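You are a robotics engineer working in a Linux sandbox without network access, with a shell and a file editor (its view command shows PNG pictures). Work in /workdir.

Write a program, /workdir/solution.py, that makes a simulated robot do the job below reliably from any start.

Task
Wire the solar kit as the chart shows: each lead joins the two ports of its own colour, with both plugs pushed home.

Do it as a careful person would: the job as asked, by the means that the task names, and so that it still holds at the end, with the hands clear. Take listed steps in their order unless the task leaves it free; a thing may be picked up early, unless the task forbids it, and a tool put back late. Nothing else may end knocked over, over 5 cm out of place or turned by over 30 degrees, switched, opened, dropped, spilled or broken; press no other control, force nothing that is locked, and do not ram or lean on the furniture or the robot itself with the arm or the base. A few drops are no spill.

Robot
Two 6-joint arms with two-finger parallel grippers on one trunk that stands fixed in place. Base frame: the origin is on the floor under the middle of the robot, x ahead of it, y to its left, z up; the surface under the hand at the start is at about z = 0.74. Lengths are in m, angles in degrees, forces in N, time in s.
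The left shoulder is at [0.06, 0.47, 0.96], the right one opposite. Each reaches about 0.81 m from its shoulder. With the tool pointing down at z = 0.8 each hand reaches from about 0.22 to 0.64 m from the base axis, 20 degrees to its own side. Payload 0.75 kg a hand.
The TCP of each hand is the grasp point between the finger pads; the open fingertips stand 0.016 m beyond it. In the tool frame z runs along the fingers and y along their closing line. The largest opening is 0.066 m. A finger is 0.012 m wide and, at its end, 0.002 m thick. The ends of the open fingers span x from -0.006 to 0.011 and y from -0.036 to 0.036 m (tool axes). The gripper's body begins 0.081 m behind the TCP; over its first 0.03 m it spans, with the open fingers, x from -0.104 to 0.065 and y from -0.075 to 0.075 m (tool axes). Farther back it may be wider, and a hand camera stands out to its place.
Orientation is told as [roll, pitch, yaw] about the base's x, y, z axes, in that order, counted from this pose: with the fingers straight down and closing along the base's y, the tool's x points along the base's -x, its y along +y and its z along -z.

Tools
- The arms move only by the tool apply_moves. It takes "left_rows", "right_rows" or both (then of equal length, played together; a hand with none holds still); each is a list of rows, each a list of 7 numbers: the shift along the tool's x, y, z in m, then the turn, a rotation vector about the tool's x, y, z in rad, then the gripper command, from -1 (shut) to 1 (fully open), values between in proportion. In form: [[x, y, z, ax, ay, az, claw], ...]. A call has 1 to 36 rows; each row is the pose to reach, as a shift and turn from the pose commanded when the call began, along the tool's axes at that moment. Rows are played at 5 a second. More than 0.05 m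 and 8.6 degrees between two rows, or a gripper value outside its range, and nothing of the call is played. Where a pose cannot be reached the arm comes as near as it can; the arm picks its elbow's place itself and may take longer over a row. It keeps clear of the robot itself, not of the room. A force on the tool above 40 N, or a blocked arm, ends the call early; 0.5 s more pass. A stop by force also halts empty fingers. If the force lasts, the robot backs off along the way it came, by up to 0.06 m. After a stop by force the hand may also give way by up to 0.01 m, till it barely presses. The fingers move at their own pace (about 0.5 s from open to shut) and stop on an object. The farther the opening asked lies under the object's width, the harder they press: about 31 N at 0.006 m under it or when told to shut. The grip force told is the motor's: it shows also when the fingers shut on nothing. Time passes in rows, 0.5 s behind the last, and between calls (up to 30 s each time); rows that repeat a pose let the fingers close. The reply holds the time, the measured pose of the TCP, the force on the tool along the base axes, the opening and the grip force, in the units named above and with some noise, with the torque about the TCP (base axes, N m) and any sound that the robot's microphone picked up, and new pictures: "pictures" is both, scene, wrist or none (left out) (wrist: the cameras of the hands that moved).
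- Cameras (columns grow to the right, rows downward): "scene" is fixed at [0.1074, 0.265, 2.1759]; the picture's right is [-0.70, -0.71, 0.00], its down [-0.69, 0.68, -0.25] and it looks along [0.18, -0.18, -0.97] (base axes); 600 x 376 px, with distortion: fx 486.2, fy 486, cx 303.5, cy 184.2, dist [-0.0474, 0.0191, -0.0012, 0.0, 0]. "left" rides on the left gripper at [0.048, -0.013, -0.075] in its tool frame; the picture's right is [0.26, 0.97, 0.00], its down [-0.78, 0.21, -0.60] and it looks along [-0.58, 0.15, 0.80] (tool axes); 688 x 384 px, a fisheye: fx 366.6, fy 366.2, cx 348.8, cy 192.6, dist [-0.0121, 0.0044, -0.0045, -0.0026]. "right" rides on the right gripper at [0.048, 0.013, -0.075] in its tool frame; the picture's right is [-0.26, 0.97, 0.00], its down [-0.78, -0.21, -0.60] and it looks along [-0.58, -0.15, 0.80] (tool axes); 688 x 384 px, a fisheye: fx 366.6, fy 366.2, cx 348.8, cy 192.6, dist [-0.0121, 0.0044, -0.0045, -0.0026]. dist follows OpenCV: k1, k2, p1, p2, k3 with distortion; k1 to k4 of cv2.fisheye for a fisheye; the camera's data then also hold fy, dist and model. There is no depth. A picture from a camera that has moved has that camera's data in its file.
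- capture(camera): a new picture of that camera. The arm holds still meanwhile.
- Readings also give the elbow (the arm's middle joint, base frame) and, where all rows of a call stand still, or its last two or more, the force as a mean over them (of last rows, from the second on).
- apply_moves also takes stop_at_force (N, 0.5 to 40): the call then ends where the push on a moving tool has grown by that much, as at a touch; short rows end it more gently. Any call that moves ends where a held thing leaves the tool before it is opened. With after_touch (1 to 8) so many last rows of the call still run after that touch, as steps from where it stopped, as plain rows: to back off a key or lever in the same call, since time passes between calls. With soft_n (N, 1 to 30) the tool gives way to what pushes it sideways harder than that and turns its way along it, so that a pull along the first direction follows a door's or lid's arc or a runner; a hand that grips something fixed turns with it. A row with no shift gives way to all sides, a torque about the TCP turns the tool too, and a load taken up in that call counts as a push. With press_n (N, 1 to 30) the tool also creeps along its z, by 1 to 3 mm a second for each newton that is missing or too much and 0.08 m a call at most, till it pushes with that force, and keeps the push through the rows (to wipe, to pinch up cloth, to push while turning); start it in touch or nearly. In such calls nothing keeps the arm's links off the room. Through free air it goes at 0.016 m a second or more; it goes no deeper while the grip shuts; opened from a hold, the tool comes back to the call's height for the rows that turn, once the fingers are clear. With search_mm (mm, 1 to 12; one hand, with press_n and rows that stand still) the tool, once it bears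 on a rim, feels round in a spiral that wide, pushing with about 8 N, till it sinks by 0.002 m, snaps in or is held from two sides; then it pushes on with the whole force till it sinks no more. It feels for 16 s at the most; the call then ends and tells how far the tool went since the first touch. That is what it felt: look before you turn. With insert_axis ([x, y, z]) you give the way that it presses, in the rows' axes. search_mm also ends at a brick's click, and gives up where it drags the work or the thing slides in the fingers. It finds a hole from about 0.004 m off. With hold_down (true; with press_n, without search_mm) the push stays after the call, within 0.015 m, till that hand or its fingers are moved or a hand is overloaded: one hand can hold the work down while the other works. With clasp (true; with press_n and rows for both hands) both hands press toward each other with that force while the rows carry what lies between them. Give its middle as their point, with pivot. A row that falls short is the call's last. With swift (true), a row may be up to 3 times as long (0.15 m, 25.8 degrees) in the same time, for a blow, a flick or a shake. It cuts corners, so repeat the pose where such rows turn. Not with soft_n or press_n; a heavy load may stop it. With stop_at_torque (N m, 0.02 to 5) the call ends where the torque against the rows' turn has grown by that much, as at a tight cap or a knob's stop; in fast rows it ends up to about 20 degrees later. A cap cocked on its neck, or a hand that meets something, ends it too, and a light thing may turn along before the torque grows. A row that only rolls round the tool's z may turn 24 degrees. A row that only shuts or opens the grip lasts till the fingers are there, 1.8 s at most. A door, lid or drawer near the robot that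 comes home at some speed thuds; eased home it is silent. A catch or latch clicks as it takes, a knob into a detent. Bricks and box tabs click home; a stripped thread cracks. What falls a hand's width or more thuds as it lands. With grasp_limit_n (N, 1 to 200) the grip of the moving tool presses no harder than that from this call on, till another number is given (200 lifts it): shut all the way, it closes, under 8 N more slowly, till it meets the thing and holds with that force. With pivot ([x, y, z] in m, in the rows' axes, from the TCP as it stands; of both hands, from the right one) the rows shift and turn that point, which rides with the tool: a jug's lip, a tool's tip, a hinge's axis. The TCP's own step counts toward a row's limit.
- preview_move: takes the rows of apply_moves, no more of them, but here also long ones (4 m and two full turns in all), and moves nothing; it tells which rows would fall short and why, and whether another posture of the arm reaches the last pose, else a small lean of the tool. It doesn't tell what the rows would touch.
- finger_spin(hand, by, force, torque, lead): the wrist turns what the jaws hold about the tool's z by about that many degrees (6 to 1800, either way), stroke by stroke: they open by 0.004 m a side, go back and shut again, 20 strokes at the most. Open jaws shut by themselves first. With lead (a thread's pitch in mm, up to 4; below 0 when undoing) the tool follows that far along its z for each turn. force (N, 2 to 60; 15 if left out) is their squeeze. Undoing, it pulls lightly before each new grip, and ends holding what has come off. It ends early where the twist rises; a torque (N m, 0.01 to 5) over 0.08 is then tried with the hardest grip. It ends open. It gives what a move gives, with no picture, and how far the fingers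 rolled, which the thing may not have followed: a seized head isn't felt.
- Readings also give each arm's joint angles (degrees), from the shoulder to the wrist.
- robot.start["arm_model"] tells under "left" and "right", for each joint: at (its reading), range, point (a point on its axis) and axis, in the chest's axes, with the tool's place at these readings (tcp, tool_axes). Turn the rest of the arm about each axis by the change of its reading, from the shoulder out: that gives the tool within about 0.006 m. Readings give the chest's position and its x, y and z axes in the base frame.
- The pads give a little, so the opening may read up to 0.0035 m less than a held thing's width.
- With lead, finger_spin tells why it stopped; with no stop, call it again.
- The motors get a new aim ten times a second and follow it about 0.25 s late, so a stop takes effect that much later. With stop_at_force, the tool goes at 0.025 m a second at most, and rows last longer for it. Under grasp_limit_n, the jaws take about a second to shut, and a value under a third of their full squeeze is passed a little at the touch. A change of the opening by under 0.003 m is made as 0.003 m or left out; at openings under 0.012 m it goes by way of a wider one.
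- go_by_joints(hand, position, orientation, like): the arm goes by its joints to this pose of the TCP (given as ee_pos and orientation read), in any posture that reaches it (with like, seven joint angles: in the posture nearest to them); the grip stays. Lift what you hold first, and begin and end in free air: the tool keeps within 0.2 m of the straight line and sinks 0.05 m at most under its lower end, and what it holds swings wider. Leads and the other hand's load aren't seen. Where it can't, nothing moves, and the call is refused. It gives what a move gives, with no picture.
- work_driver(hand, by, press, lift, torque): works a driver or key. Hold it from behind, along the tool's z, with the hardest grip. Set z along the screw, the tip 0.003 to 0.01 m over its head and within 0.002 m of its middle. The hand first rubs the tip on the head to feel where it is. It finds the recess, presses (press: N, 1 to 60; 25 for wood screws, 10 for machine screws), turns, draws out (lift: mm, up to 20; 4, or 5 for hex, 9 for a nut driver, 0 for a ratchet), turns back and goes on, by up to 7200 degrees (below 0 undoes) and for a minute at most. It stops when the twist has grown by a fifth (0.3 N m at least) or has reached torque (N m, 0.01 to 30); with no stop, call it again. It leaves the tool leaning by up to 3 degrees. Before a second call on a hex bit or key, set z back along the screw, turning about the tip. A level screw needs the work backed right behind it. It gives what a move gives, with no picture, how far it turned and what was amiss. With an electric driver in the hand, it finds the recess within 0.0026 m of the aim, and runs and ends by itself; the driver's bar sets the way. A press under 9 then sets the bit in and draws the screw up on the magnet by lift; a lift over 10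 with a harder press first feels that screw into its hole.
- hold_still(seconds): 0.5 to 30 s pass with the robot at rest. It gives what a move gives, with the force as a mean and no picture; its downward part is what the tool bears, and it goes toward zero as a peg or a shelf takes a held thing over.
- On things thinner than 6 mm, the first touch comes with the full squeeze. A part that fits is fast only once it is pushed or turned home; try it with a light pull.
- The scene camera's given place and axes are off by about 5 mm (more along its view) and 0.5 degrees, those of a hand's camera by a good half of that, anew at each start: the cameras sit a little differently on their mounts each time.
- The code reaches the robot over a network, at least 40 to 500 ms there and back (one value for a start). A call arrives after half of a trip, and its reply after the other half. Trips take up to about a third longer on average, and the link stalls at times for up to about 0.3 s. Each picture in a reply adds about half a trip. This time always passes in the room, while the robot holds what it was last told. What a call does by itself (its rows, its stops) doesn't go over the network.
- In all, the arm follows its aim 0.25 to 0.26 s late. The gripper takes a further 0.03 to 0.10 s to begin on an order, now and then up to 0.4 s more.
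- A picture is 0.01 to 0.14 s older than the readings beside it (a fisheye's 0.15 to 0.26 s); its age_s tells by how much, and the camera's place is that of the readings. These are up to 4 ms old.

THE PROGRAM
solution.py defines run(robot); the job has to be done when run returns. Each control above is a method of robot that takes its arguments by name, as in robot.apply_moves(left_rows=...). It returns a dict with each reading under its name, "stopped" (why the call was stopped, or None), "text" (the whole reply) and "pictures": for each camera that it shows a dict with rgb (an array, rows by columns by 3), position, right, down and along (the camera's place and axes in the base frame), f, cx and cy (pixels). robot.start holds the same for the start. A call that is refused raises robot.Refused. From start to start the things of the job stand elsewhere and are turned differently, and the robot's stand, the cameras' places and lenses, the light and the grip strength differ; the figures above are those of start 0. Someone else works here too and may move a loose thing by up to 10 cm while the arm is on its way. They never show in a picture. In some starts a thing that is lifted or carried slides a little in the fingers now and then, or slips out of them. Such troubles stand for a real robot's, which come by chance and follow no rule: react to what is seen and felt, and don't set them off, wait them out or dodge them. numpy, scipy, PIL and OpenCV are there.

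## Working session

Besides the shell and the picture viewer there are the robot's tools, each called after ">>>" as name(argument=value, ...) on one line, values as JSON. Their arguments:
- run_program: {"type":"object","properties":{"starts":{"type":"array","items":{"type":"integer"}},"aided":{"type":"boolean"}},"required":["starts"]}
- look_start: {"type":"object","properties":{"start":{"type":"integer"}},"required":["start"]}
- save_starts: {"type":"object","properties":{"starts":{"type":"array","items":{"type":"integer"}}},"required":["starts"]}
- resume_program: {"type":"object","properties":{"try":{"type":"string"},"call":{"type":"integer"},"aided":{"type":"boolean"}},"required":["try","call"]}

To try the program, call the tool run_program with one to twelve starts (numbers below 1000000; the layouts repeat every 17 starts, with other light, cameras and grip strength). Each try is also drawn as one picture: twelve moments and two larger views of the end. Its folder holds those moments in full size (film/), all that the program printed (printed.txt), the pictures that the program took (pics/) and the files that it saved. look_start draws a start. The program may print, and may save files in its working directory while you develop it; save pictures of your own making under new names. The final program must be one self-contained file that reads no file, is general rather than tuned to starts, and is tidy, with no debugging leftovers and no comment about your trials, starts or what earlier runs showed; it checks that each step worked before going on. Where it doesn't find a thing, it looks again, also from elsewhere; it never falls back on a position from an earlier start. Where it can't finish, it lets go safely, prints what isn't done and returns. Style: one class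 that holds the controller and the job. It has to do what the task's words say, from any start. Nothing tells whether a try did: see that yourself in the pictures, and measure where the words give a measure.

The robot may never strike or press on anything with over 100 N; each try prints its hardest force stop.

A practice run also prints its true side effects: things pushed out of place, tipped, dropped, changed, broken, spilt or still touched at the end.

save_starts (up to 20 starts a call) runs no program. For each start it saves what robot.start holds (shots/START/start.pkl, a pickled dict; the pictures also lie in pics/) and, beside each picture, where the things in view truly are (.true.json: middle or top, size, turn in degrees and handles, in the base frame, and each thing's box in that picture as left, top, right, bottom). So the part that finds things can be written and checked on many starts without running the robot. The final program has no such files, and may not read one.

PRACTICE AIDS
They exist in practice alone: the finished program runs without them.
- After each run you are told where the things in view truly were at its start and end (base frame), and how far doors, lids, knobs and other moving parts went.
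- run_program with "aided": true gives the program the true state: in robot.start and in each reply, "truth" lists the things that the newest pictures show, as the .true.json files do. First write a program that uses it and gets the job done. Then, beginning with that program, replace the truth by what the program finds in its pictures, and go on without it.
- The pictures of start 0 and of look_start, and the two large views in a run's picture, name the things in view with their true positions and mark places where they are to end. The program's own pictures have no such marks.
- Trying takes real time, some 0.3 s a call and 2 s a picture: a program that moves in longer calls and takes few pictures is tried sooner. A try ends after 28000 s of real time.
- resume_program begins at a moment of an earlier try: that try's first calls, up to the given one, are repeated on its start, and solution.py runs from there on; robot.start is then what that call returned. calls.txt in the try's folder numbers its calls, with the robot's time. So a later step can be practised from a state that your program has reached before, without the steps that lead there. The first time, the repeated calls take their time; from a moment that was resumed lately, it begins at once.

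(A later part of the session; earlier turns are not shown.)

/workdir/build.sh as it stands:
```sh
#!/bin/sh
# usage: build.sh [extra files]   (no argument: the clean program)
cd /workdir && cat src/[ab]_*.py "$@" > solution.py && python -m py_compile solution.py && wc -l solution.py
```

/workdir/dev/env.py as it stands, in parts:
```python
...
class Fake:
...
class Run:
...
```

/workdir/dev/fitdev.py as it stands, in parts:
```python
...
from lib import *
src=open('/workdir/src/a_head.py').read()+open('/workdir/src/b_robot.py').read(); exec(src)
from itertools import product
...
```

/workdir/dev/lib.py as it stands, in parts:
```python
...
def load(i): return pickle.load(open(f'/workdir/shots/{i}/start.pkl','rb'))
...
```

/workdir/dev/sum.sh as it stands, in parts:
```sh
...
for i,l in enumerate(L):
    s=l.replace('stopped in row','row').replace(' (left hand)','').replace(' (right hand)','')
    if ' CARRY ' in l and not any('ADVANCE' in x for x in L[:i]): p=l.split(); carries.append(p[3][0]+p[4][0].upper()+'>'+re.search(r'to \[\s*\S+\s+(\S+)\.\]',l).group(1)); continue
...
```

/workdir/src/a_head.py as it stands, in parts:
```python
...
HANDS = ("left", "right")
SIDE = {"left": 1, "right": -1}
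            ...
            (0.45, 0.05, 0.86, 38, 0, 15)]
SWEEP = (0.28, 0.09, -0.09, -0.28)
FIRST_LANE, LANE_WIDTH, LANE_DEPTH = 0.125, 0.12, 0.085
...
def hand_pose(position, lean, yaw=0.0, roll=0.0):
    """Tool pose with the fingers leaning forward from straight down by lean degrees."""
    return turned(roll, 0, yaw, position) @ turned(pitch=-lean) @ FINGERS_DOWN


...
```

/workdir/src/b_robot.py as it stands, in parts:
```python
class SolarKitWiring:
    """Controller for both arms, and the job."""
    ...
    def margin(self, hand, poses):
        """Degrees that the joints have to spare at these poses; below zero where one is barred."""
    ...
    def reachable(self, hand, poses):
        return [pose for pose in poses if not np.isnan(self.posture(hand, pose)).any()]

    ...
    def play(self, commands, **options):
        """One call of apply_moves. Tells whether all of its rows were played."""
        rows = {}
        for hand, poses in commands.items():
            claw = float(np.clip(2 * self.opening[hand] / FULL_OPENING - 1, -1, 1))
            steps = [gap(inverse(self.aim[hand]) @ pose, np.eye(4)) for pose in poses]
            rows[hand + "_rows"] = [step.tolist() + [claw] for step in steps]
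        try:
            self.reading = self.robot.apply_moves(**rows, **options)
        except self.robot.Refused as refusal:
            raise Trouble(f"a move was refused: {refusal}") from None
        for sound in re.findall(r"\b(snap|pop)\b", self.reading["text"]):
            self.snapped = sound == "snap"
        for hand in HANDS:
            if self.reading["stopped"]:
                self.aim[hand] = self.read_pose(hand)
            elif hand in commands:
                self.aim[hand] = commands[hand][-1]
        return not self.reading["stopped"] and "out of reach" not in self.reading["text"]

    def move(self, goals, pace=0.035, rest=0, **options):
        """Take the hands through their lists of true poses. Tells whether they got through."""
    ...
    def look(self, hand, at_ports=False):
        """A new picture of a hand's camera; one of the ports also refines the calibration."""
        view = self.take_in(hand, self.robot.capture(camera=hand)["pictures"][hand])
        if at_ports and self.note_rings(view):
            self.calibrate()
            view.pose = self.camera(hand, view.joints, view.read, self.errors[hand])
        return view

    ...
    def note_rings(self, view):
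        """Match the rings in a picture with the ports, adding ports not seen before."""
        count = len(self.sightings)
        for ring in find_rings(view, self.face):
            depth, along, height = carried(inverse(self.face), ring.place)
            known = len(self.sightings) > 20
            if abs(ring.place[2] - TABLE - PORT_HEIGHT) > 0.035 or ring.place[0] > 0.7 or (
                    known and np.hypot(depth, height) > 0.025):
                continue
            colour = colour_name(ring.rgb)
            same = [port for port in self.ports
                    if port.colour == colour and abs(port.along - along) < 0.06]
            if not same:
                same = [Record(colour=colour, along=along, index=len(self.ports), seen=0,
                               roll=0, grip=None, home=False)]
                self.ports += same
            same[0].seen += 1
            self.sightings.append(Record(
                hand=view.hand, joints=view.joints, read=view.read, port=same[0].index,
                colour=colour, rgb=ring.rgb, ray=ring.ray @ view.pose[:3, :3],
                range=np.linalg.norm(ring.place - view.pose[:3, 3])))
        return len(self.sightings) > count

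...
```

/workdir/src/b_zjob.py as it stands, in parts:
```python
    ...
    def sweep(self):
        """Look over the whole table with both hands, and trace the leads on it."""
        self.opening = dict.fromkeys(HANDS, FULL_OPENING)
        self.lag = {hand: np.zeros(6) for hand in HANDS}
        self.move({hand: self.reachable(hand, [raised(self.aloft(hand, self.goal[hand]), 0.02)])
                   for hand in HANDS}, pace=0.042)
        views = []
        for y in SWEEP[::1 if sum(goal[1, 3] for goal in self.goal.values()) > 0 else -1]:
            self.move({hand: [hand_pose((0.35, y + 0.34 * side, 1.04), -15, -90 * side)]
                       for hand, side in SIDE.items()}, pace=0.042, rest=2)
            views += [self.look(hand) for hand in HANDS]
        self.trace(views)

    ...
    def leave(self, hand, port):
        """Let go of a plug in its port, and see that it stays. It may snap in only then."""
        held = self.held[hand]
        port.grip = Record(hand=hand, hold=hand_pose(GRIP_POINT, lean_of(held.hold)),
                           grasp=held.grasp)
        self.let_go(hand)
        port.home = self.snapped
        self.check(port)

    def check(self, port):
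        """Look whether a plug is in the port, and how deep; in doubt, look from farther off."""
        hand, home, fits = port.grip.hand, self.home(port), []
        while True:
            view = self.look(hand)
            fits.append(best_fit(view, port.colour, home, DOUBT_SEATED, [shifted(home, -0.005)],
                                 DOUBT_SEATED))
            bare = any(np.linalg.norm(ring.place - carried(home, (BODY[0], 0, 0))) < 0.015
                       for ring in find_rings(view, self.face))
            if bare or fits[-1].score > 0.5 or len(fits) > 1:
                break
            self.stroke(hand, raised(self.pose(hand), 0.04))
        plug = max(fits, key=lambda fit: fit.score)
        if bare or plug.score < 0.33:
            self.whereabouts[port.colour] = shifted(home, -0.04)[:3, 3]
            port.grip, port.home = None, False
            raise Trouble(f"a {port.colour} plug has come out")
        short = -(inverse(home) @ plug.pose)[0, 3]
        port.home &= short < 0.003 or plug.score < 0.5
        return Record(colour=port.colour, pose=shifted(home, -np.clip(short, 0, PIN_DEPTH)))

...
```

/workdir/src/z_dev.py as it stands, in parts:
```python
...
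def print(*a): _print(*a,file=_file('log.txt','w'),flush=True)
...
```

```bash
cd /workdir && cat > dev/t.py <<'E'
exec(open('/workdir/dev/env.py').read())
for name in ['020_start52','020_start56','019_start14','019_start30','019_start4']:
    R=Run(name); start=int(R.dir.split('start')[-1]); w=SolarKitWiring(Fake(start%17)); w.errors=R.log['end']['errors']; w.face=R.log['end']['face']
    for hand,side in SIDE.items():
        print(name,hand,[ (y,round(float(w.margin(hand,hand_pose((0.35,side*y,1.04),-15,-90*side))))) for y in (0.06,0.075,0.09,0.1,0.11,0.26,0.44,0.57,0.62)])
E
python dev/t.py; sed -n 12,130p runs/020_start56/log.txt | cut -c1-330 | sed 's/stopped in row/row/g; s/ (right hand)//g'
```

```text
020_start52 left [(0.06, -180), (0.075, 4), (0.09, 10), (0.1, 13), (0.11, 15), (0.26, 30), (0.44, 38), (0.57, 45), (0.62, 47)]
020_start52 right [(0.06, -180), (0.075, 3), (0.09, 10), (0.1, 12), (0.11, 14), (0.26, 29), (0.44, 37), (0.57, 44), (0.62, 46)]
020_start56 left [(0.06, -180), (0.075, 4), (0.09, 11), (0.1, 13), (0.11, 15), (0.26, 30), (0.44, 39), (0.57, 45), (0.62, 47)]
020_start56 right [(0.06, -180), (0.075, 4), (0.09, 8), (0.1, 11), (0.11, 13), (0.26, 27), (0.44, 36), (0.57, 42), (0.62, 45)]
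019_start14 left [(0.06, -180), (0.075, 5), (0.09, 9), (0.1, 11), (0.11, 13), (0.26, 28), (0.44, 37), (0.57, 43), (0.62, 45)]
019_start14 right [(0.06, -180), (0.075, 2), (0.09, 8), (0.1, 10), (0.11, 12), (0.26, 27), (0.44, 35), (0.57, 42), (0.62, 44)]
019_start30 left [(0.06, -180), (0.075, 5), (0.09, 9), (0.1, 11), (0.11, 13), (0.26, 28), (0.44, 37), (0.57, 43), (0.62, 45)]
019_start30 right [(0.06, -180), (0.075, 5), (0.09, 11), (0.1, 13), (0.11, 15), (0.26, 30), (0.44, 38), (0.57, 45), (0.62, 47)]
019_start4 left [(0.06, -180), (0.075, 3), (0.09, 9), (0.1, 12), (0.11, 14), (0.26, 29), (0.44, 37), (0.57, 44), (0.62, 46)]
019_start4 right [(0.06, -180), (0.075, 4), (0.09, 9), (0.1, 11), (0.11, 13), (0.26, 28), (0.44, 37), (0.57, 43), (0.62, 46)]
 49    73      push 15.7(0.2,-0.9) 12.4(-1.0,-0.5) 9.3(1.1,0.2) 7.5(0.5,0.1) F7:6.1(1.1,-0.1)[27] F12:6.0(1.3,-0.4)[27] F16:3.9(0.8,-0.8)[28] F20:2.7(1.1,-1.3)[37] F23:2.1(0.3,-0.3)[10]['row 3: force 40 N '] F0:2.1(0.4,-0.3)[12]
 50    75      set_fingers r P[514.   3. 794.] miss[ 0.1 -0.   0.1] F[ 2.  3. -0.] op 25.0 
 52            fit check orange 0.80 [-4.6 -1.3  0.4] [0.2 0.5 2.6] true[-1. -5. -0.] yaw+1 tilt90
 52    76 STARTED orange
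 53    76 == ADVANCE orange 1
 53    76 AGAIN orange
 55            fit check orange 0.80 [-3.9 -1.1  0.3] [1.6 0.4 2. ] true[-2. -5. -0.] yaw+1 tilt90
 59    84      set_fingers r P[513.   4. 793.] miss[ 0.2 -0.7  0.6] F[-13. -16.   5.] op 13.1 
 64    92      push F7:4.1(0.7,-0.5)[34] F12:4.0(0.8,-0.8)[24] F16:2.3(1.0,-0.7)[28] F20:0.9(-0.0,-0.0)[6]['heard: snap', 'row 3: force 40 N '] F0:0.9(0.1,0.0)[18]
 65    94      set_fingers r P[516.   3. 793.] miss[ 0.1 -0.  -0.1] F[ 3.  4. -1.] op 25.0 
 67            fit check orange 0.77 [-3.2 -1.5  0.4] [-0.5  0.5  2.2] true[ 1. -5. -0.] yaw+0 tilt91
 67    96 STARTED orange
 68    96 == ADVANCE orange 2
 68    96 AGAIN orange
 70            fit check orange 0.74 [ 0.1 -0.4  0.2] [1.1 0.3 1.3] true[-3. -6. -0.] yaw+1 tilt91
 74   103      set_fingers r P[518.   4. 794.] miss[-0.7 -0.3  0.1] F[-5. -4.  4.] op 13.0 
 77   109      push F7:-0.2(0.6,-0.4)[34] F12:-0.3(0.6,-0.6)[36] F0:-0.3(0.0,-0.2)[11]
 84   122      set_fingers r P[517.   3. 792.] miss[-89.4   8.5 -74.6] F[ 3.  3. -0.] op 25.0 
 86            fit check orange 0.67 [-2.5 -1.5  0.3] [1.6 0.2 1.4] true[-1. -5. -1.] yaw+1 tilt92
 86   124 STARTED orange
the orange plug would not come out
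 87   124 == ADVANCE orange 3
 87   124 AGAIN orange
 89            fit check orange 0.79 [-1.9 -0.6  0.2] [1.  0.3 1.7] true[-2. -6. -1.] yaw+1 tilt92
 93   132      set_fingers r P[517.   4. 793.] miss[-1.  -0.4  0.4] F[ -8. -10.   4.] op 13.0 
 99   140      push F7:1.7(0.4,-0.3)[32] F12:1.5(0.8,-0.3)[32] F16:0.5(0.8,-0.4)[17] F20:0.3(1.1,-0.6)[29] F23:0.4(-0.2,0.4)[9]['row 2: force 40 N '] F0:0.4(0.0,0.3)[24]
106   152      set_fingers r P[509.   3. 785.] miss[-90.2   4.1 -70.4] F[ 2.  6. -1.] op 25.0 
108            fit check orange 0.72 [-2.1 -1.8  0.1] [-1.6 -0.2 -0.5] true[-1. -4. -1.] yaw+3 tilt92
108   154 STARTED orange
the orange plug would not come out
109   154 == ADVANCE orange 4
109   154 AGAIN orange
111            fit check orange 0.79 [-2.1 -1.   0.2] [-0.1  0.3  1.8] true[-2. -5. -1.] yaw+1 tilt92
115   162      set_fingers r P[515.   4. 793.] miss[ 0.1 -0.5  0.8] F[-11. -13.   6.] op 13.1 
121   170      push F7:1.9(0.5,-0.2)[28] F12:1.8(0.5,-0.3)[30] F16:1.6(0.6,-0.4)[34] F20:1.0(0.9,-0.5)[32] F23:0.9(0.1,0.0)[9]['row 3: force 40 N '] F0:0.8(0.3,-0.0)[29]
128   183      set_fingers r P[514.   3. 791.] miss[-89.3   7.9 -74.7] F[ 3.  3. -0.] op 25.0 
130            fit check orange 0.61 [-1.9 -1.1  0.2] [1.3 0.1 0.6] true[-1. -5. -1.] yaw+2 tilt93
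130   185 STARTED orange
the orange plug would not come out
131   185 == ADVANCE orange 5
131   185 AGAIN orange
133            fit check orange 0.77 [-1.5 -0.5  0.1] [1.1 0.3 1.3] true[-1. -6. -1.] yaw+1 tilt93
137   193      set_fingers r P[515.   4. 794.] miss[ 1.  -0.5  0.3] F[-10. -11.   6.] op 13.0 
142   200      push F7:1.4(0.6,-0.5)[18] F12:1.2(0.8,-0.6)[31] F16:1.1(0.8,-0.7)[26] F20:1.1(-0.1,0.2)[10]['row 3: force 40 N '] F0:1.1(0.1,-0.0)[32]
149   212      set_fingers r P[515.   3. 793.] miss[-89.3   8.1 -75.4] F[3. 2. 0.] op 25.0 
151            fit check orange 0.85 [-2.2 -1.   0.1] [1.1 0.2 0.4] true[-0. -4. -1.] yaw+1 tilt93
151   213 STARTED orange
the orange plug would not come out
152   213 == ADVANCE orange 6
152   213 AGAIN orange
154            fit check orange 0.79 [-1.6 -0.5  0.1] [0.5 0.2 1.2] true[-1. -5. -1.] yaw+0 tilt93
158   221      set_fingers r P[516.   4. 793.] miss[ 0.5 -0.5  1.1] F[-12. -15.   4.] op 13.0 
164   229      push F7:1.4(0.6,-0.6)[13] F12:1.3(0.8,-0.7)[31] F16:1.0(0.9,-0.8)[20] F20:0.7(0.9,-0.9)[30] F23:0.8(-0.1,-0.1)[10]['row 2: force 40 N '] F0:0.9(-0.1,-0.1)[23]
171   242      set_fingers r P[515.   3. 791.] miss[-89.3   8.  -75.2] F[ 2.  3. -1.] op 25.0 
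173            fit check orange 0.87 [-1.6 -0.8  0.2] [0.5 0.3 1.5] true[-1. -6. -1.] yaw+1 tilt92
173   244 STARTED orange
the orange plug would not come out
174   244 == ADVANCE orange 7
174   244 AGAIN orange
176            fit check orange 0.74 [-1.2 -0.5  0.1] [0.9 0.3 1.4] true[-1. -6. -1.] yaw+1 tilt92
180   251      set_fingers r P[517.   4. 794.] miss[-0.5 -0.6  0.3] F[ -9. -11.   4.] op 13.0 
187   261      push F7:1.1(0.6,-0.5)[17] F12:1.0(0.7,-0.6)[23] F16:1.0(0.7,-0.7)[17] F20:0.8(0.8,-0.8)[25] F23:0.8(0.9,-0.9)[30] F26:0.9(-0.1,0.2)[9]['row 2: force 40 N '] F0:0.9(-0.1,0.1)[24]
194   273      set_fingers r P[516.   3. 792.] miss[-89.3   8.1 -75. ] F[ 2.  3. -0.] op 25.0 
196            fit check orange 0.55 [-2.3 -1.2  0.2] [2.2 0.1 0.4] true[-0. -5. -1.] yaw+2 tilt92
196   275 STARTED orange
the orange plug would not come out
197   275 == ADVANCE orange 8
197   275 AGAIN orange
199            fit check orange 0.78 [-0.6 -0.5  0.1] [1.6 0.3 1.6] true[-2. -6. -1.] yaw+1 tilt92
203   283      set_fingers r P[517.   3. 793.] miss[-0.2 -0.3  0.8] F[-11. -13.   5.] op 13.0 
211   293      push F7:0.5(0.2,-0.6)[9] F12:0.6(0.4,-0.7)[13] F16:0.3(0.6,-0.7)[19] F20:0.2(0.7,-0.8)[20] F23:0.2(0.8,-0.9)[30] F26:-0.7(0.9,-0.9)[38] F29:-0.3(-0.1,0.3)[9]['row 2: force 40 N '] F0:-0.4(0.0,0.3)[31]
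218   304      set_fingers r P[476.  10. 763.] miss[-50.3   0.7 -45.9] F[12.  2. 24.] op 24.2 
220            fit check orange 0.58 [-5.4 -0.7  0.1] [-2.3 -0.1  0.6] true[ 2. -5. -1.] yaw+1 tilt93
220   306 STARTED orange
the orange plug would not come out
221   306 == ADVANCE orange 9
221   306 AGAIN orange
223            fit check orange 0.82 [-2.8 -0.3 -0. ] [-2.   0.2  1.3] true[-1. -5. -1.] yaw+0 tilt93
227   314      set_fingers r P[514.   4. 793.] miss[ 0.8 -0.7  1.3] F[-13. -17.   5.] op 13.1 
231   322      push F7:2.7(0.6,-0.6)[19] F12:2.5(0.9,-0.8)[32] F16:2.4(1.1,-1.0)[36] F0:2.2(0.0,-0.5)[30]
238   335      set_fingers r P[471.   1. 760.] miss[-57.2   5.  -47. ] F[14.  4. 17.] op 24.1 
240            fit check orange 0.10 [ 0.8 -0.4  0.1] [0.8 0.  0.1] true[-42.   2. -32.] yaw+28 tilt80
242            fit check orange 0.15 [-3.4  0.  -0.1] [ 0.5 -0.  -0.1] true[-38.   2. -32.] yaw+29 tilt80
a orange plug has come out
243   339 == ADVANCE white 0
246   347   scan white 0 [418. -23.] whi(418,-23,25)0.77/0.28
249   354   scan white 0 [433.   4.] whi(447,32,18)1.00/0.00 whi(419,-24,24)0.72/0.31
249   354 PICK left whi(447,32,18)1.00/0.00 lean 44 twist 0 worth 22.0
252            fit pick white 1.00 [0.2 0.2 0.4] [-0.   1.  -0.3] true[-1. -5. -0.] yaw-0 tilt90
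256   368      set_fingers l P[444.  30. 759.] miss[-0.1  0.4  0.3] F[-4.  8.  4.] op 13.0 
256   368 INSERT left white 191 roll 0 worth 12.0
258            fit measure_hold white 0.95 [ 1.6  1.7 -0.4] [ 0.5 -0.3  0.5] true[-2. -5.  1.] yaw-0 tilt90
271   389      push 15.5(0.1,0.4) 12.7(-2.5,-0.7) 9.8(-0.6,-0.3) 7.0(0.2,-0.9) F7:5.1(0.5,-0.2)[17] F12:4.0(0.6,-0.1)[19] F16:2.8(0.6,-0.2)[25] F20:0.3(0.7,0.8)[32] F23:-1.6(0.5,1.2)[37]['heard: snap'] F0:-1.5(0.3,1.4)[14]
272   392      set_fingers l P[515. 189. 795.] miss[0.6 0.  0.3] F[-3.  2.  1.] op 25.0 
274            fit check white 0.82 [0.6 0.3 0.1] [-2.3  0.5 -0.2] true[-1. -6.  1.] yaw+1 tilt87
274   393 WIRED white
275   393 == ADVANCE white 0
278   401   scan white 0 [419. -22.] whi(419,-22,-12)0.81/0.07
278   401 PICK left whi(419,-22,-12)0.81/0.07 lean 44 twist 0 worth 22.0
281            fit pick white 0.94 [3.4 0.4 0.4] [-0.1  0.5 -1.1] true[-2. -4. -0.] yaw-1 tilt90
285   415      set_fingers l P[419. -22. 759.] miss[-0.1  0.8  0.2] F[-5. 10.  5.] op 13.0 
285   415 INSERT left white 42 roll 0 worth 12.0
287            fit measure_hold white 1.00 [4.  1.5 0.3] [1.2 0.6 1.5] true[-2. -5. -0.] yaw-0 tilt90
301   438      push 15.5(0.1,0.8) 12.4(-0.3,0.4) 10.1(-1.8,-0.1) 9.6(-1.4,-0.2) 9.3(-0.6,-0.4) 8.7(-0.3,-0.7) F7:6.0(0.8,0.2)[17] F12:4.8(0.9,0.0)[23] F16:3.0(1.2,0.2)[27] F20:0.2(1.4,1.1)[28]['heard: snap'] F0:0.1(0.9,1.1)[4]
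302   440      set_fingers l P[514.  41. 796.] miss[-0.5  0.5 -1. ] F[-2.  3.  2.] op 25.0 
304            fit check white 0.78 [0.2 0.7 0.3] [-0.6  0.3 -1.4] true[-2. -5.  1.] yaw-0 tilt87
304   442 WIRED white
305   442 == ADVANCE green 0
308   448   scan green 0 [ 454. -240.] 
the right hand cannot reach [ 0.3 -0.1  1. ]
310   450 == ADVANCE green 1
312   452   scan green 0 [ 454. -240.] 
the right hand cannot reach [ 0.3 -0.1  1. ]
314   453 == ADVANCE green 2
316   455   scan green 0 [ 454. -240.] 
the right hand cannot reach [ 0.3 -0.1  1. ]
318   456 == ADVANCE green 3
318   456 REARRANGE green True
the right hand cannot reach [ 0.3 -0.1  1. ]
```

```bash
cd /workdir && grep -l "pop" runs/*/log.txt | tr '\n' ' '; echo; grep -h "pop" runs/01[3-9]*/log.txt runs/02*/log.txt | sed 's/stopped in row/row/g' | cut -c1-260 | head -20; cat > dev/t.py <<'E'
exec(open('/workdir/dev/env.py').read())
import re
for d in sorted(glob.glob('/workdir/runs/019_start*')+glob.glob('/workdir/runs/020_start*')):
    L=open(d+'/log.txt').read().split('\n'); a=[];b=[]
    for i,l in enumerate(L):
        m=re.search(r'fit check (\w+) (\S+) \[\s*(\S+)',l)
        if not m: continue
        nxt=L[i+1]
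        (b if 'STARTED' in nxt or 'AGAIN' in L[i-1] else a).append(float(m.group(3)))
    print(d[-11:],'home',np.sort(a).round(1)[[0,1,len(a)//2,-2,-1]] if len(a)>1 else a,len(a),'other',np.round(b,1))
R=Run('020_start56')
for c in R.log['calls']:
    if 77<=c[2]['n']<=84: print(c[2]['n'],c[2].get('right_force'),c[2].get('right_opening'),c[2].get('right_ee_pos'),c[2]['stopped'])
E
python dev/t.py
```

```text
runs/014_start0/log.txt runs/014_start1/log.txt runs/014_start5/log.txt 
213   322      DRAW F-12:-1.1(1.2,-0.3)[17] F-20:1.7(1.2,-1.7)[21] F-27:31.4(15.9,-24.0)[4]['heard: pop']
276   425      DRAW F-12:1.3(-1.1,-0.6)[12] F-20:40.9(-32.7,-17.8)[4]['heard: pop']
734  1222      DRAW F-12:-0.7(1.4,-0.3)[17] F-20:2.0(1.9,-2.0)[26] F-27:3.7(1.3,-3.1)[30] F-33:9.3(-5.0,-18.8)[1]['heard: pop', 'row 3 (right hand): force 40 N '] F-39:55.9(9.7,-36.5)[16]
394   602      DRAW F-12:0.4(-0.5,0.0)[14] F-20:1.5(-0.4,-0.8)[20] F-27:3.3(-0.1,-1.2)[28] F-33:50.6(-26.4,-34.7)[2]['heard: pop']
803  1215      travel r P[398.  -4. 871.] miss[-67.8  30.6  46.3] F[4. 4. 4.] op 66.0 ['heard: pop', 'row 5 (right hand): force 47 N ']
019_start11 home [-1.3 -1.2  0.   1.   1.5] 28 other [ -5.   -4.2 -10.6]
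019_start14 home [-3.2 -2.3 -0.1  0.8  1.4] 31 other [-1.6 -1.1]
019_start26 home [-2.4 -1.2 -0.   1.5  1.8] 28 other [-3.6 -2.6 -0.5  1.4  0.2 -0.3]
019_start30 home [-1.  -0.7  0.3  1.3  1.5] 28 other [1.5 1.4]
019_start32 home [-1.8 -1.   0.2  1.2  4.4] 11 other [-1.5  0.4 -1.9 -2.1 -0.6  0.3 -2.  -1.7 -1.5  0.4 -2.8]
/019_start4 home [-1.5 -1.2  0.1  1.6  1.7] 28 other []
020_start51 home [-1.7  0.9  0.9 -1.7  0.9] 2 other [-1.7 -2.1]
020_start52 home [] 0 other []
020_start53 home [-1.2 -0.4  0.1  0.1  0.5] 4 other [-2.3 -2.2]
020_start54 home [-1.5  0.4  0.4 -1.5  0.4] 2 other []
020_start56 home [-3.4  0.2  0.6  0.6  0.8] 4 other [-4.6 -3.9 -3.2  0.1 -2.5 -1.9 -2.1 -2.1 -1.9 -1.5 -2.2 -1.6 -1.6 -1.2 -2.3 -0.6 -5.4 -2.8]
020_start57 home [-0.6 -0.   0.3  0.3  4.5] 6 other []
77 [-6.1, -5.6, 6.8] 0.013 [0.5234, -0.0094, 0.791] None
78 [14.9, 3.6, 6.0] 0.013 [0.5235, -0.0101, 0.7911] None
79 [20.5, 4.8, 8.8] 0.013 [0.5232, -0.0106, 0.791] None
80 [26.7, 9.3, 12.1] 0.013 [0.5224, -0.0112, 0.7907] None
81 [9.2, 12.2, -2.6] 0.013 [0.5221, -0.0101, 0.789] stopped in row 3 (right hand): the force on the tool passed its limit at 40 N (the readings are from after the stop); the commanded pose is now the measured one
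82 [7.0, 8.9, -0.6] 0.013 [0.522, -0.0104, 0.789] stopped in row 10 (right hand): the force on the tool passed its limit at 40 N (the readings are from after the stop); the commanded pose is now the measured one
83 [6.2, 6.2, -2.7] 0.013 [0.5219, -0.0106, 0.7891] stopped in row 8 (right hand): the force on the tool passed its limit at 40 N (the readings are from after the stop); the commanded pose is now the measured one
84 [2.6, 2.7, -0.4] 0.025 [0.522, -0.0106, 0.789] None
```

```bash
cd /workdir && cat > dev/t.py <<'E'
import pickle,glob,re,collections
C=collections.Counter()
for f in sorted(glob.glob('/workdir/runs/01[4-9]*/log.pkl')+glob.glob('/workdir/runs/02*/log.pkl')):
    try: L=pickle.load(open(f,'rb'))
    except Exception as e: continue
    for name,k,rep in L['calls']:
        for l in rep['text'].split('\n'):
            if 'heard' in l: C[name,l]+=1
        if name=='capture': C['capture keys',tuple(sorted(rep))]+=1; last=rep['text']
print(*C.items(),sep='\n'); print(last)
E
python dev/t.py
```

```text
(('capture keys', ('n', 'stopped', 'taken', 'text', 'truth')), 4130)
(('apply_moves', 'heard: snap'), 150)
(('apply_moves', 'heard: pop'), 6)
(('apply_moves', 'heard: thud'), 1)
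taken
```

```bash
cd /workdir && grep -l thud runs/*/log.txt; grep -h -B3 thud runs/*/log.txt | cut -c1-200 | tail -8; python - <<'E'
p='src/a_head.py'; s=open(p).read()
s=s.replace('SWEEP = (0.28, 0.09, -0.09, -0.28)','SWEEP = (0.09, 0.265, 0.44, 0.62)')
open(p,'w').write(s)
p='src/b_zjob.py'; s=open(p).read()
old=s[s.index('        views = []\n        for y in SWEEP'):s.index('            views += [self.look(hand) for hand in HANDS]')]
new='''        views, stations = [], list(zip(SWEEP, -np.flip(SWEEP)))
        for pair in stations[::1 if sum(goal[1, 3] for goal in self.goal.values()) < 0 else -1]:
            self.move({hand: self.reachable(hand, [hand_pose((0.35, y, 1.04), -15, -90 * SIDE[hand])])
                       for hand, y in zip(HANDS, pair)}, pace=0.042, rest=2)
'''
s=s.replace(old,new)
s=s.replace('''        port.home = self.snapped
        self.check(port)''','''        port.home = port.sure = self.snapped
        self.check(port)''')
s=s.replace('''        port.home &= short < 0.003 or plug.score < 0.5''','''        port.home &= short < (0.006 if port.sure else 0.003) or plug.score < 0.5''')
open(p,'w').write(s)
p='src/b_robot.py'; s=open(p).read()
s=s.replace('''            self.snapped = sound == "snap"
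''','''            self.snapped = sound == "snap"
            for port in self.ports:
                port.sure &= self.snapped
''')
s=s.replace("roll=0, grip=None, home=False)]","roll=0, grip=None, home=False, sure=False)]")
open(p,'w').write(s)
E
./build.sh src/z_dev.py && cp solution.py dev/sol_021.py && python -c "
import numpy as np
SWEEP = (0.09, 0.265, 0.44, 0.62); print(list(zip(SWEEP, -np.flip(SWEEP))))"
```

```text
runs/014_start5/log.txt
808  1219 PICK right pur(430,-7,-11)0.85/0.33 lean 44 askew [0. 0. 0.] at -4 worth 20.5
810            fit pick purple 0.88 [ 0.6 -0.3  0.6] [-2.6  6.5 -0.7] 
814  1229      set_fingers r P[426.  -3. 762.] miss[ 0.7 -3.4 -2.2] F[ -7. -14.   6.] op 13.0 
815  1237      travel r P[ 360. -502.  876.] miss[ 5.  -1.6  8. ] F[ 1. -2. -5.] op 12.8 ['heard: thud']
1633 solution.py
[(0.09, np.float64(-0.62)), (0.265, np.float64(-0.44)), (0.44, np.float64(-0.265)), (0.62, np.float64(-0.09))]
```

>>> run_program(starts=[51,52,53,54,56,57], aided=true)

```text
start 51: the program ran to its end; ended at 1392 s after 860 calls; force stops 2, the hardest at 40 N; side effects: none; picture: runs/021_start51/film.png
truly, at the start (base frame, m): yellow lead middle [0.362, 0.186, 0.743]; yellow plug middle [0.457, 0.273, 0.747], turned -61.0 degrees; yellow plug middle [0.486, 0.22, 0.747], turned -61.0 degrees; red lead middle [0.307, -0.151, 0.745]; red plug middle [0.422, -0.127, 0.747], turned -94.0 degrees; red plug middle [0.44, -0.184, 0.747], turned -94.0 degrees; white lead middle [0.336, -0.07, 0.744]; white plug middle [0.453, -0.014, 0.747], turned -77.0 degrees; white plug middle [0.464, -0.073, 0.747], turned -79.0 degrees; orange lead middle [0.27, -0.407, 0.743]; orange plug middle [0.39, -0.361, 0.747], turned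 -82.0 degrees; orange plug middle [0.398, -0.42, 0.747], turned -82.0 degrees; green lead middle [0.304, 0.423, 0.743]; green plug middle [0.432, 0.409, 0.747], turned -110.0 degrees; green plug middle [0.412, 0.353, 0.747], turned -110.0 degrees; blue lead middle [0.292, -0.232, 0.743]
truly, at the end (base frame, m): yellow lead middle [0.416, 0.246, 0.764]; yellow plug middle [0.519, 0.385, 0.782], turned -89.0 degrees; yellow plug middle [0.52, 0.108, 0.782], turned -89.0 degrees; red lead middle [0.405, 0.176, 0.761]; red plug middle [0.519, 0.277, 0.782], turned -89.0 degrees; red plug middle [0.52, 0.072, 0.782], turned -90.0 degrees; white lead middle [0.399, 0.108, 0.76]; white plug middle [0.518, 0.185, 0.782], turned -90.0 degrees; white plug middle [0.52, 0.036, 0.782], turned -90.0 degrees; orange lead middle [0.431, -0.105, 0.755]; orange plug middle [0.519, -0.175, 0.781], turned -90.0 degrees; orange plug middle [0.519, -0.001, 0.782], turned -88.0 degrees; green lead middle [0.406, -0.15, 0.76]; green plug middle [0.519, -0.036, 0.782], turned -89.0 degrees; green plug middle [0.52, -0.255, 0.782], turned -91.0 degrees; blue lead middle [0.413, -0.204, 0.762]
wired 14 t 1392 steps 16

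start 52: the program ran to its end; ended at 1274 s after 795 calls; force stops 4, the hardest at 40 N; side effects: none; picture: runs/021_start52/film.png
truly, at the start (base frame, m): yellow lead middle [0.327, 0.25, 0.743]; yellow plug middle [0.455, 0.249, 0.747], turned -104.0 degrees; yellow plug middle [0.44, 0.19, 0.747], turned -104.0 degrees; red lead middle [0.323, -0.188, 0.743]; red plug middle [0.412, -0.097, 0.747], turned -57.0 degrees; red plug middle [0.444, -0.147, 0.747], turned -57.0 degrees; white lead middle [0.362, 0.045, 0.746]; white plug middle [0.486, 0.023, 0.747], turned -113.0 degrees; white plug middle [0.463, -0.033, 0.747], turned -113.0 degrees; orange lead middle [0.294, -0.375, 0.743]; orange plug middle [0.421, -0.37, 0.747], turned -98.0 degrees; orange plug middle [0.411, -0.429, 0.747], turned -102.0 degrees; green lead middle [0.341, 0.4, 0.743]; green plug middle [0.469, 0.414, 0.747], turned -97.0 degrees; green plug middle [0.461, 0.354, 0.747], turned -97.0 degrees; blue lead middle [0.267, -0.282, 0.744]
truly, at the end (base frame, m): yellow lead middle [0.416, 0.243, 0.767]; yellow plug middle [0.519, 0.385, 0.783], turned -90.0 degrees; yellow plug middle [0.52, 0.108, 0.782], turned -90.0 degrees; red lead middle [0.404, 0.174, 0.762]; red plug middle [0.519, 0.277, 0.782], turned -89.0 degrees; red plug middle [0.519, 0.072, 0.782], turned -90.0 degrees; white lead middle [0.4, 0.114, 0.762]; white plug middle [0.519, 0.185, 0.782], turned -90.0 degrees; white plug middle [0.52, 0.036, 0.782], turned -90.0 degrees; orange lead middle [0.402, -0.082, 0.759]; orange plug middle [0.519, 0.001, 0.782], turned -91.0 degrees; orange plug middle [0.519, -0.174, 0.782], turned -91.0 degrees; green lead middle [0.406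, -0.146, 0.76]; green plug middle [0.52, -0.036, 0.782], turned -90.0 degrees; green plug middle [0.519, -0.254, 0.782], turned -91.0 degrees; blue lead middle [0.438, -0.215, 0.77]
wired 14 t 1274 steps 17

start 53: the program ran to its end; ended at 1979 s after 1285 calls; force stops 12, the hardest at 40 N; side effects: none; picture: runs/021_start53/film.png
truly, at the start (base frame, m): yellow lead middle [0.34, 0.295, 0.744]; yellow plug middle [0.463, 0.278, 0.747], turned -108.0 degrees; yellow plug middle [0.449, 0.221, 0.747], turned -112.0 degrees; red lead middle [0.306, -0.159, 0.744]; red plug middle [0.429, -0.122, 0.747], turned -86.0 degrees; red plug middle [0.433, -0.182, 0.747], turned -86.0 degrees; white lead middle [0.348, -0.022, 0.743]; white plug middle [0.447, 0.049, 0.747], turned -67.0 degrees; white plug middle [0.461, 0.036, 0.747], turned -54.0 degrees; orange lead middle [0.305, -0.33, 0.743]; orange plug middle [0.431, -0.355, 0.747], turned -115.0 degrees; orange plug middle [0.406, -0.41, 0.747], turned -115.0 degrees; green lead middle [0.368, 0.384, 0.744]; green plug middle [0.492, 0.423, 0.747], turned -87.0 degrees; green plug middle [0.493, 0.363, 0.747], turned -89.0 degrees; blue lead middle [0.345, -0.208, 0.743]
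truly, at the end (base frame, m): yellow lead middle [0.416, 0.246, 0.764]; yellow plug middle [0.519, 0.384, 0.782], turned -89.0 degrees; yellow plug middle [0.519, 0.108, 0.783], turned -90.0 degrees; red lead middle [0.404, 0.174, 0.761]; red plug middle [0.518, 0.276, 0.782], turned -88.0 degrees; red plug middle [0.52, 0.072, 0.782], turned -90.0 degrees; white lead middle [0.399, 0.112, 0.76]; white plug middle [0.52, 0.185, 0.782], turned -90.0 degrees; white plug middle [0.52, 0.036, 0.782], turned -90.0 degrees; orange lead middle [0.401, -0.089, 0.759]; orange plug middle [0.519, -0.001, 0.782], turned -88.0 degrees; orange plug middle [0.519, -0.175, 0.782], turned -91.0 degrees; green lead middle [0.405, -0.147, 0.76]; green plug middle [0.519, -0.036, 0.782], turned -89.0 degrees; green plug middle [0.519, -0.255, 0.782], turned -91.0 degrees; blue lead middle [0.412, -0.206, 0.762]
wired 13 t 1977 steps 34

start 54: the program ran to its end; ended at 1628 s after 992 calls; force stops 8, the hardest at 40 N; side effects: none; picture: runs/021_start54/film.png
truly, at the start (base frame, m): yellow lead middle [0.313, 0.209, 0.744]; yellow plug middle [0.406, 0.295, 0.747], turned -60.0 degrees; yellow plug middle [0.437, 0.245, 0.747], turned -65.0 degrees; red lead middle [0.364, -0.097, 0.744]; red plug middle [0.485, -0.073, 0.747], turned -94.0 degrees; red plug middle [0.492, -0.128, 0.747], turned -91.0 degrees; white lead middle [0.351, -0.022, 0.744]; white plug middle [0.461, 0.045, 0.747], turned -71.0 degrees; white plug middle [0.479, -0.012, 0.747], turned -72.0 degrees; orange lead middle [0.345, -0.382, 0.744]; orange plug middle [0.473, -0.388, 0.747], turned -107.0 degrees; orange plug middle [0.455, -0.445, 0.747], turned -107.0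 degrees; green lead middle [0.311, 0.336, 0.743]; green plug middle [0.417, 0.407, 0.747], turned -70.0 degrees; green plug middle [0.438, 0.351, 0.747], turned -70.0 degrees; blue lead middle [0.35, -0.31, 0.744]
truly, at the end (base frame, m): yellow lead middle [0.416, 0.245, 0.765]; yellow plug middle [0.519, 0.385, 0.783], turned -89.0 degrees; yellow plug middle [0.519, 0.108, 0.783], turned -89.0 degrees; red lead middle [0.405, 0.176, 0.761]; red plug middle [0.519, 0.277, 0.782], turned -90.0 degrees; red plug middle [0.52, 0.072, 0.782], turned -90.0 degrees; white lead middle [0.399, 0.108, 0.764]; white plug middle [0.519, 0.036, 0.782], turned 90.0 degrees; white plug middle [0.519, 0.185, 0.782], turned 91.0 degrees; orange lead middle [0.401, -0.089, 0.759]; orange plug middle [0.52, 0.0, 0.782], turned -89.0 degrees; orange plug middle [0.52, -0.175, 0.782], turned -91.0 degrees; green lead middle [0.406, -0.146, 0.76]; green plug middle [0.519, -0.036, 0.782], turned -89.0 degrees; green plug middle [0.519, -0.255, 0.782], turned -91.0 degrees; blue lead middle [0.414, -0.205, 0.761]
wired 14 t 1628 steps 23

start 56: the program ran to its end; ended at 1765 s after 1185 calls; force stops 23, the hardest at 40 N; side effects: none; picture: runs/021_start56/film.png
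truly, at the start (base frame, m): yellow lead middle [0.297, 0.27, 0.744]; yellow plug middle [0.425, 0.283, 0.747], turned -97.0 degrees; yellow plug middle [0.416, 0.224, 0.747], turned -98.0 degrees; red lead middle [0.284, -0.059, 0.744]; red plug middle [0.421, -0.082, 0.747], turned -106.0 degrees; red plug middle [0.38, -0.124, 0.747], turned -108.0 degrees; white lead middle [0.339, -0.029, 0.743]; white plug middle [0.452, 0.028, 0.747], turned -75.0 degrees; white plug middle [0.466, -0.016, 0.747], turned -73.0 degrees; orange lead middle [0.313, -0.403, 0.743]; orange plug middle [0.429, -0.347, 0.747], turned -78.0 degrees; orange plug middle [0.442, -0.406, 0.747], turned -78.0 degrees; green lead middle [0.316, 0.352, 0.743]; green plug middle [0.414, 0.435, 0.747], turned -63.0 degrees; green plug middle [0.441, 0.381, 0.747], turned -63.0 degrees; blue lead middle [0.326, -0.294, 0.743]
truly, at the end (base frame, m): yellow lead middle [0.416, 0.245, 0.764]; yellow plug middle [0.519, 0.385, 0.783], turned -90.0 degrees; yellow plug middle [0.52, 0.108, 0.782], turned -90.0 degrees; red lead middle [0.404, 0.172, 0.76]; red plug middle [0.519, 0.277, 0.782], turned -89.0 degrees; red plug middle [0.519, 0.072, 0.782], turned -89.0 degrees; white lead middle [0.4, 0.113, 0.76]; white plug middle [0.519, 0.185, 0.782], turned -90.0 degrees; white plug middle [0.52, 0.036, 0.782], turned -90.0 degrees; orange lead middle [0.403, -0.082, 0.758]; orange plug middle [0.52, 0.0, 0.782], turned -89.0 degrees; orange plug middle [0.52, -0.175, 0.782], turned -91.0 degrees; green lead middle [0.406, -0.145, 0.759]; green plug middle [0.519, -0.036, 0.782], turned -89.0 degrees; green plug middle [0.519, -0.254, 0.782], turned -91.0 degrees; blue lead middle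 [0.413, -0.202, 0.76]
wired 14 t 1765 steps 26

start 57: the program ran to its end; ended at 1378 s after 778 calls; force stops 0; side effects: none; picture: runs/021_start57/film.png
truly, at the start (base frame, m): yellow lead middle [0.357, 0.308, 0.743]; yellow plug middle [0.485, 0.304, 0.747], turned -105.0 degrees; yellow plug middle [0.47, 0.246, 0.747], turned -105.0 degrees; red lead middle [0.343, -0.178, 0.743]; red plug middle [0.444, -0.099, 0.747], turned -65.0 degrees; red plug middle [0.469, -0.153, 0.747], turned -65.0 degrees; white lead middle [0.3, 0.018, 0.743]; white plug middle [0.427, 0.036, 0.747], turned -93.0 degrees; white plug middle [0.423, -0.024, 0.747], turned -97.0 degrees; orange lead middle [0.328, -0.415, 0.743]; orange plug middle [0.441, -0.353, 0.747], turned -75.0 degrees; orange plug middle [0.457, -0.411, 0.747], turned -75.0 degrees; green lead middle [0.317, 0.404, 0.743]; green plug middle [0.443, 0.432, 0.747], turned -91.0 degrees; green plug middle [0.442, 0.372, 0.747], turned -91.0 degrees; blue lead middle [0.295, -0.314, 0.743]
truly, at the end (base frame, m): yellow lead middle [0.416, 0.245, 0.763]; yellow plug middle [0.519, 0.385, 0.782], turned -88.0 degrees; yellow plug middle [0.519, 0.108, 0.782], turned -89.0 degrees; red lead middle [0.404, 0.175, 0.761]; red plug middle [0.519, 0.277, 0.782], turned -89.0 degrees; red plug middle [0.519, 0.072, 0.782], turned -90.0 degrees; white lead middle [0.4, 0.113, 0.76]; white plug middle [0.52, 0.185, 0.782], turned -90.0 degrees; white plug middle [0.52, 0.036, 0.782], turned -90.0 degrees; orange lead middle [0.401, -0.089, 0.759]; orange plug middle [0.52, 0.0, 0.782], turned -88.0 degrees; orange plug middle [0.52, -0.175, 0.782], turned -90.0 degrees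; green lead middle [0.406, -0.147, 0.76]; green plug middle [0.519, -0.036, 0.782], turned -88.0 degrees; green plug middle [0.519, -0.255, 0.782], turned -90.0 degrees; blue lead middle [0.414, -0.204, 0.762]
wired 14 t 1378 steps 14
```

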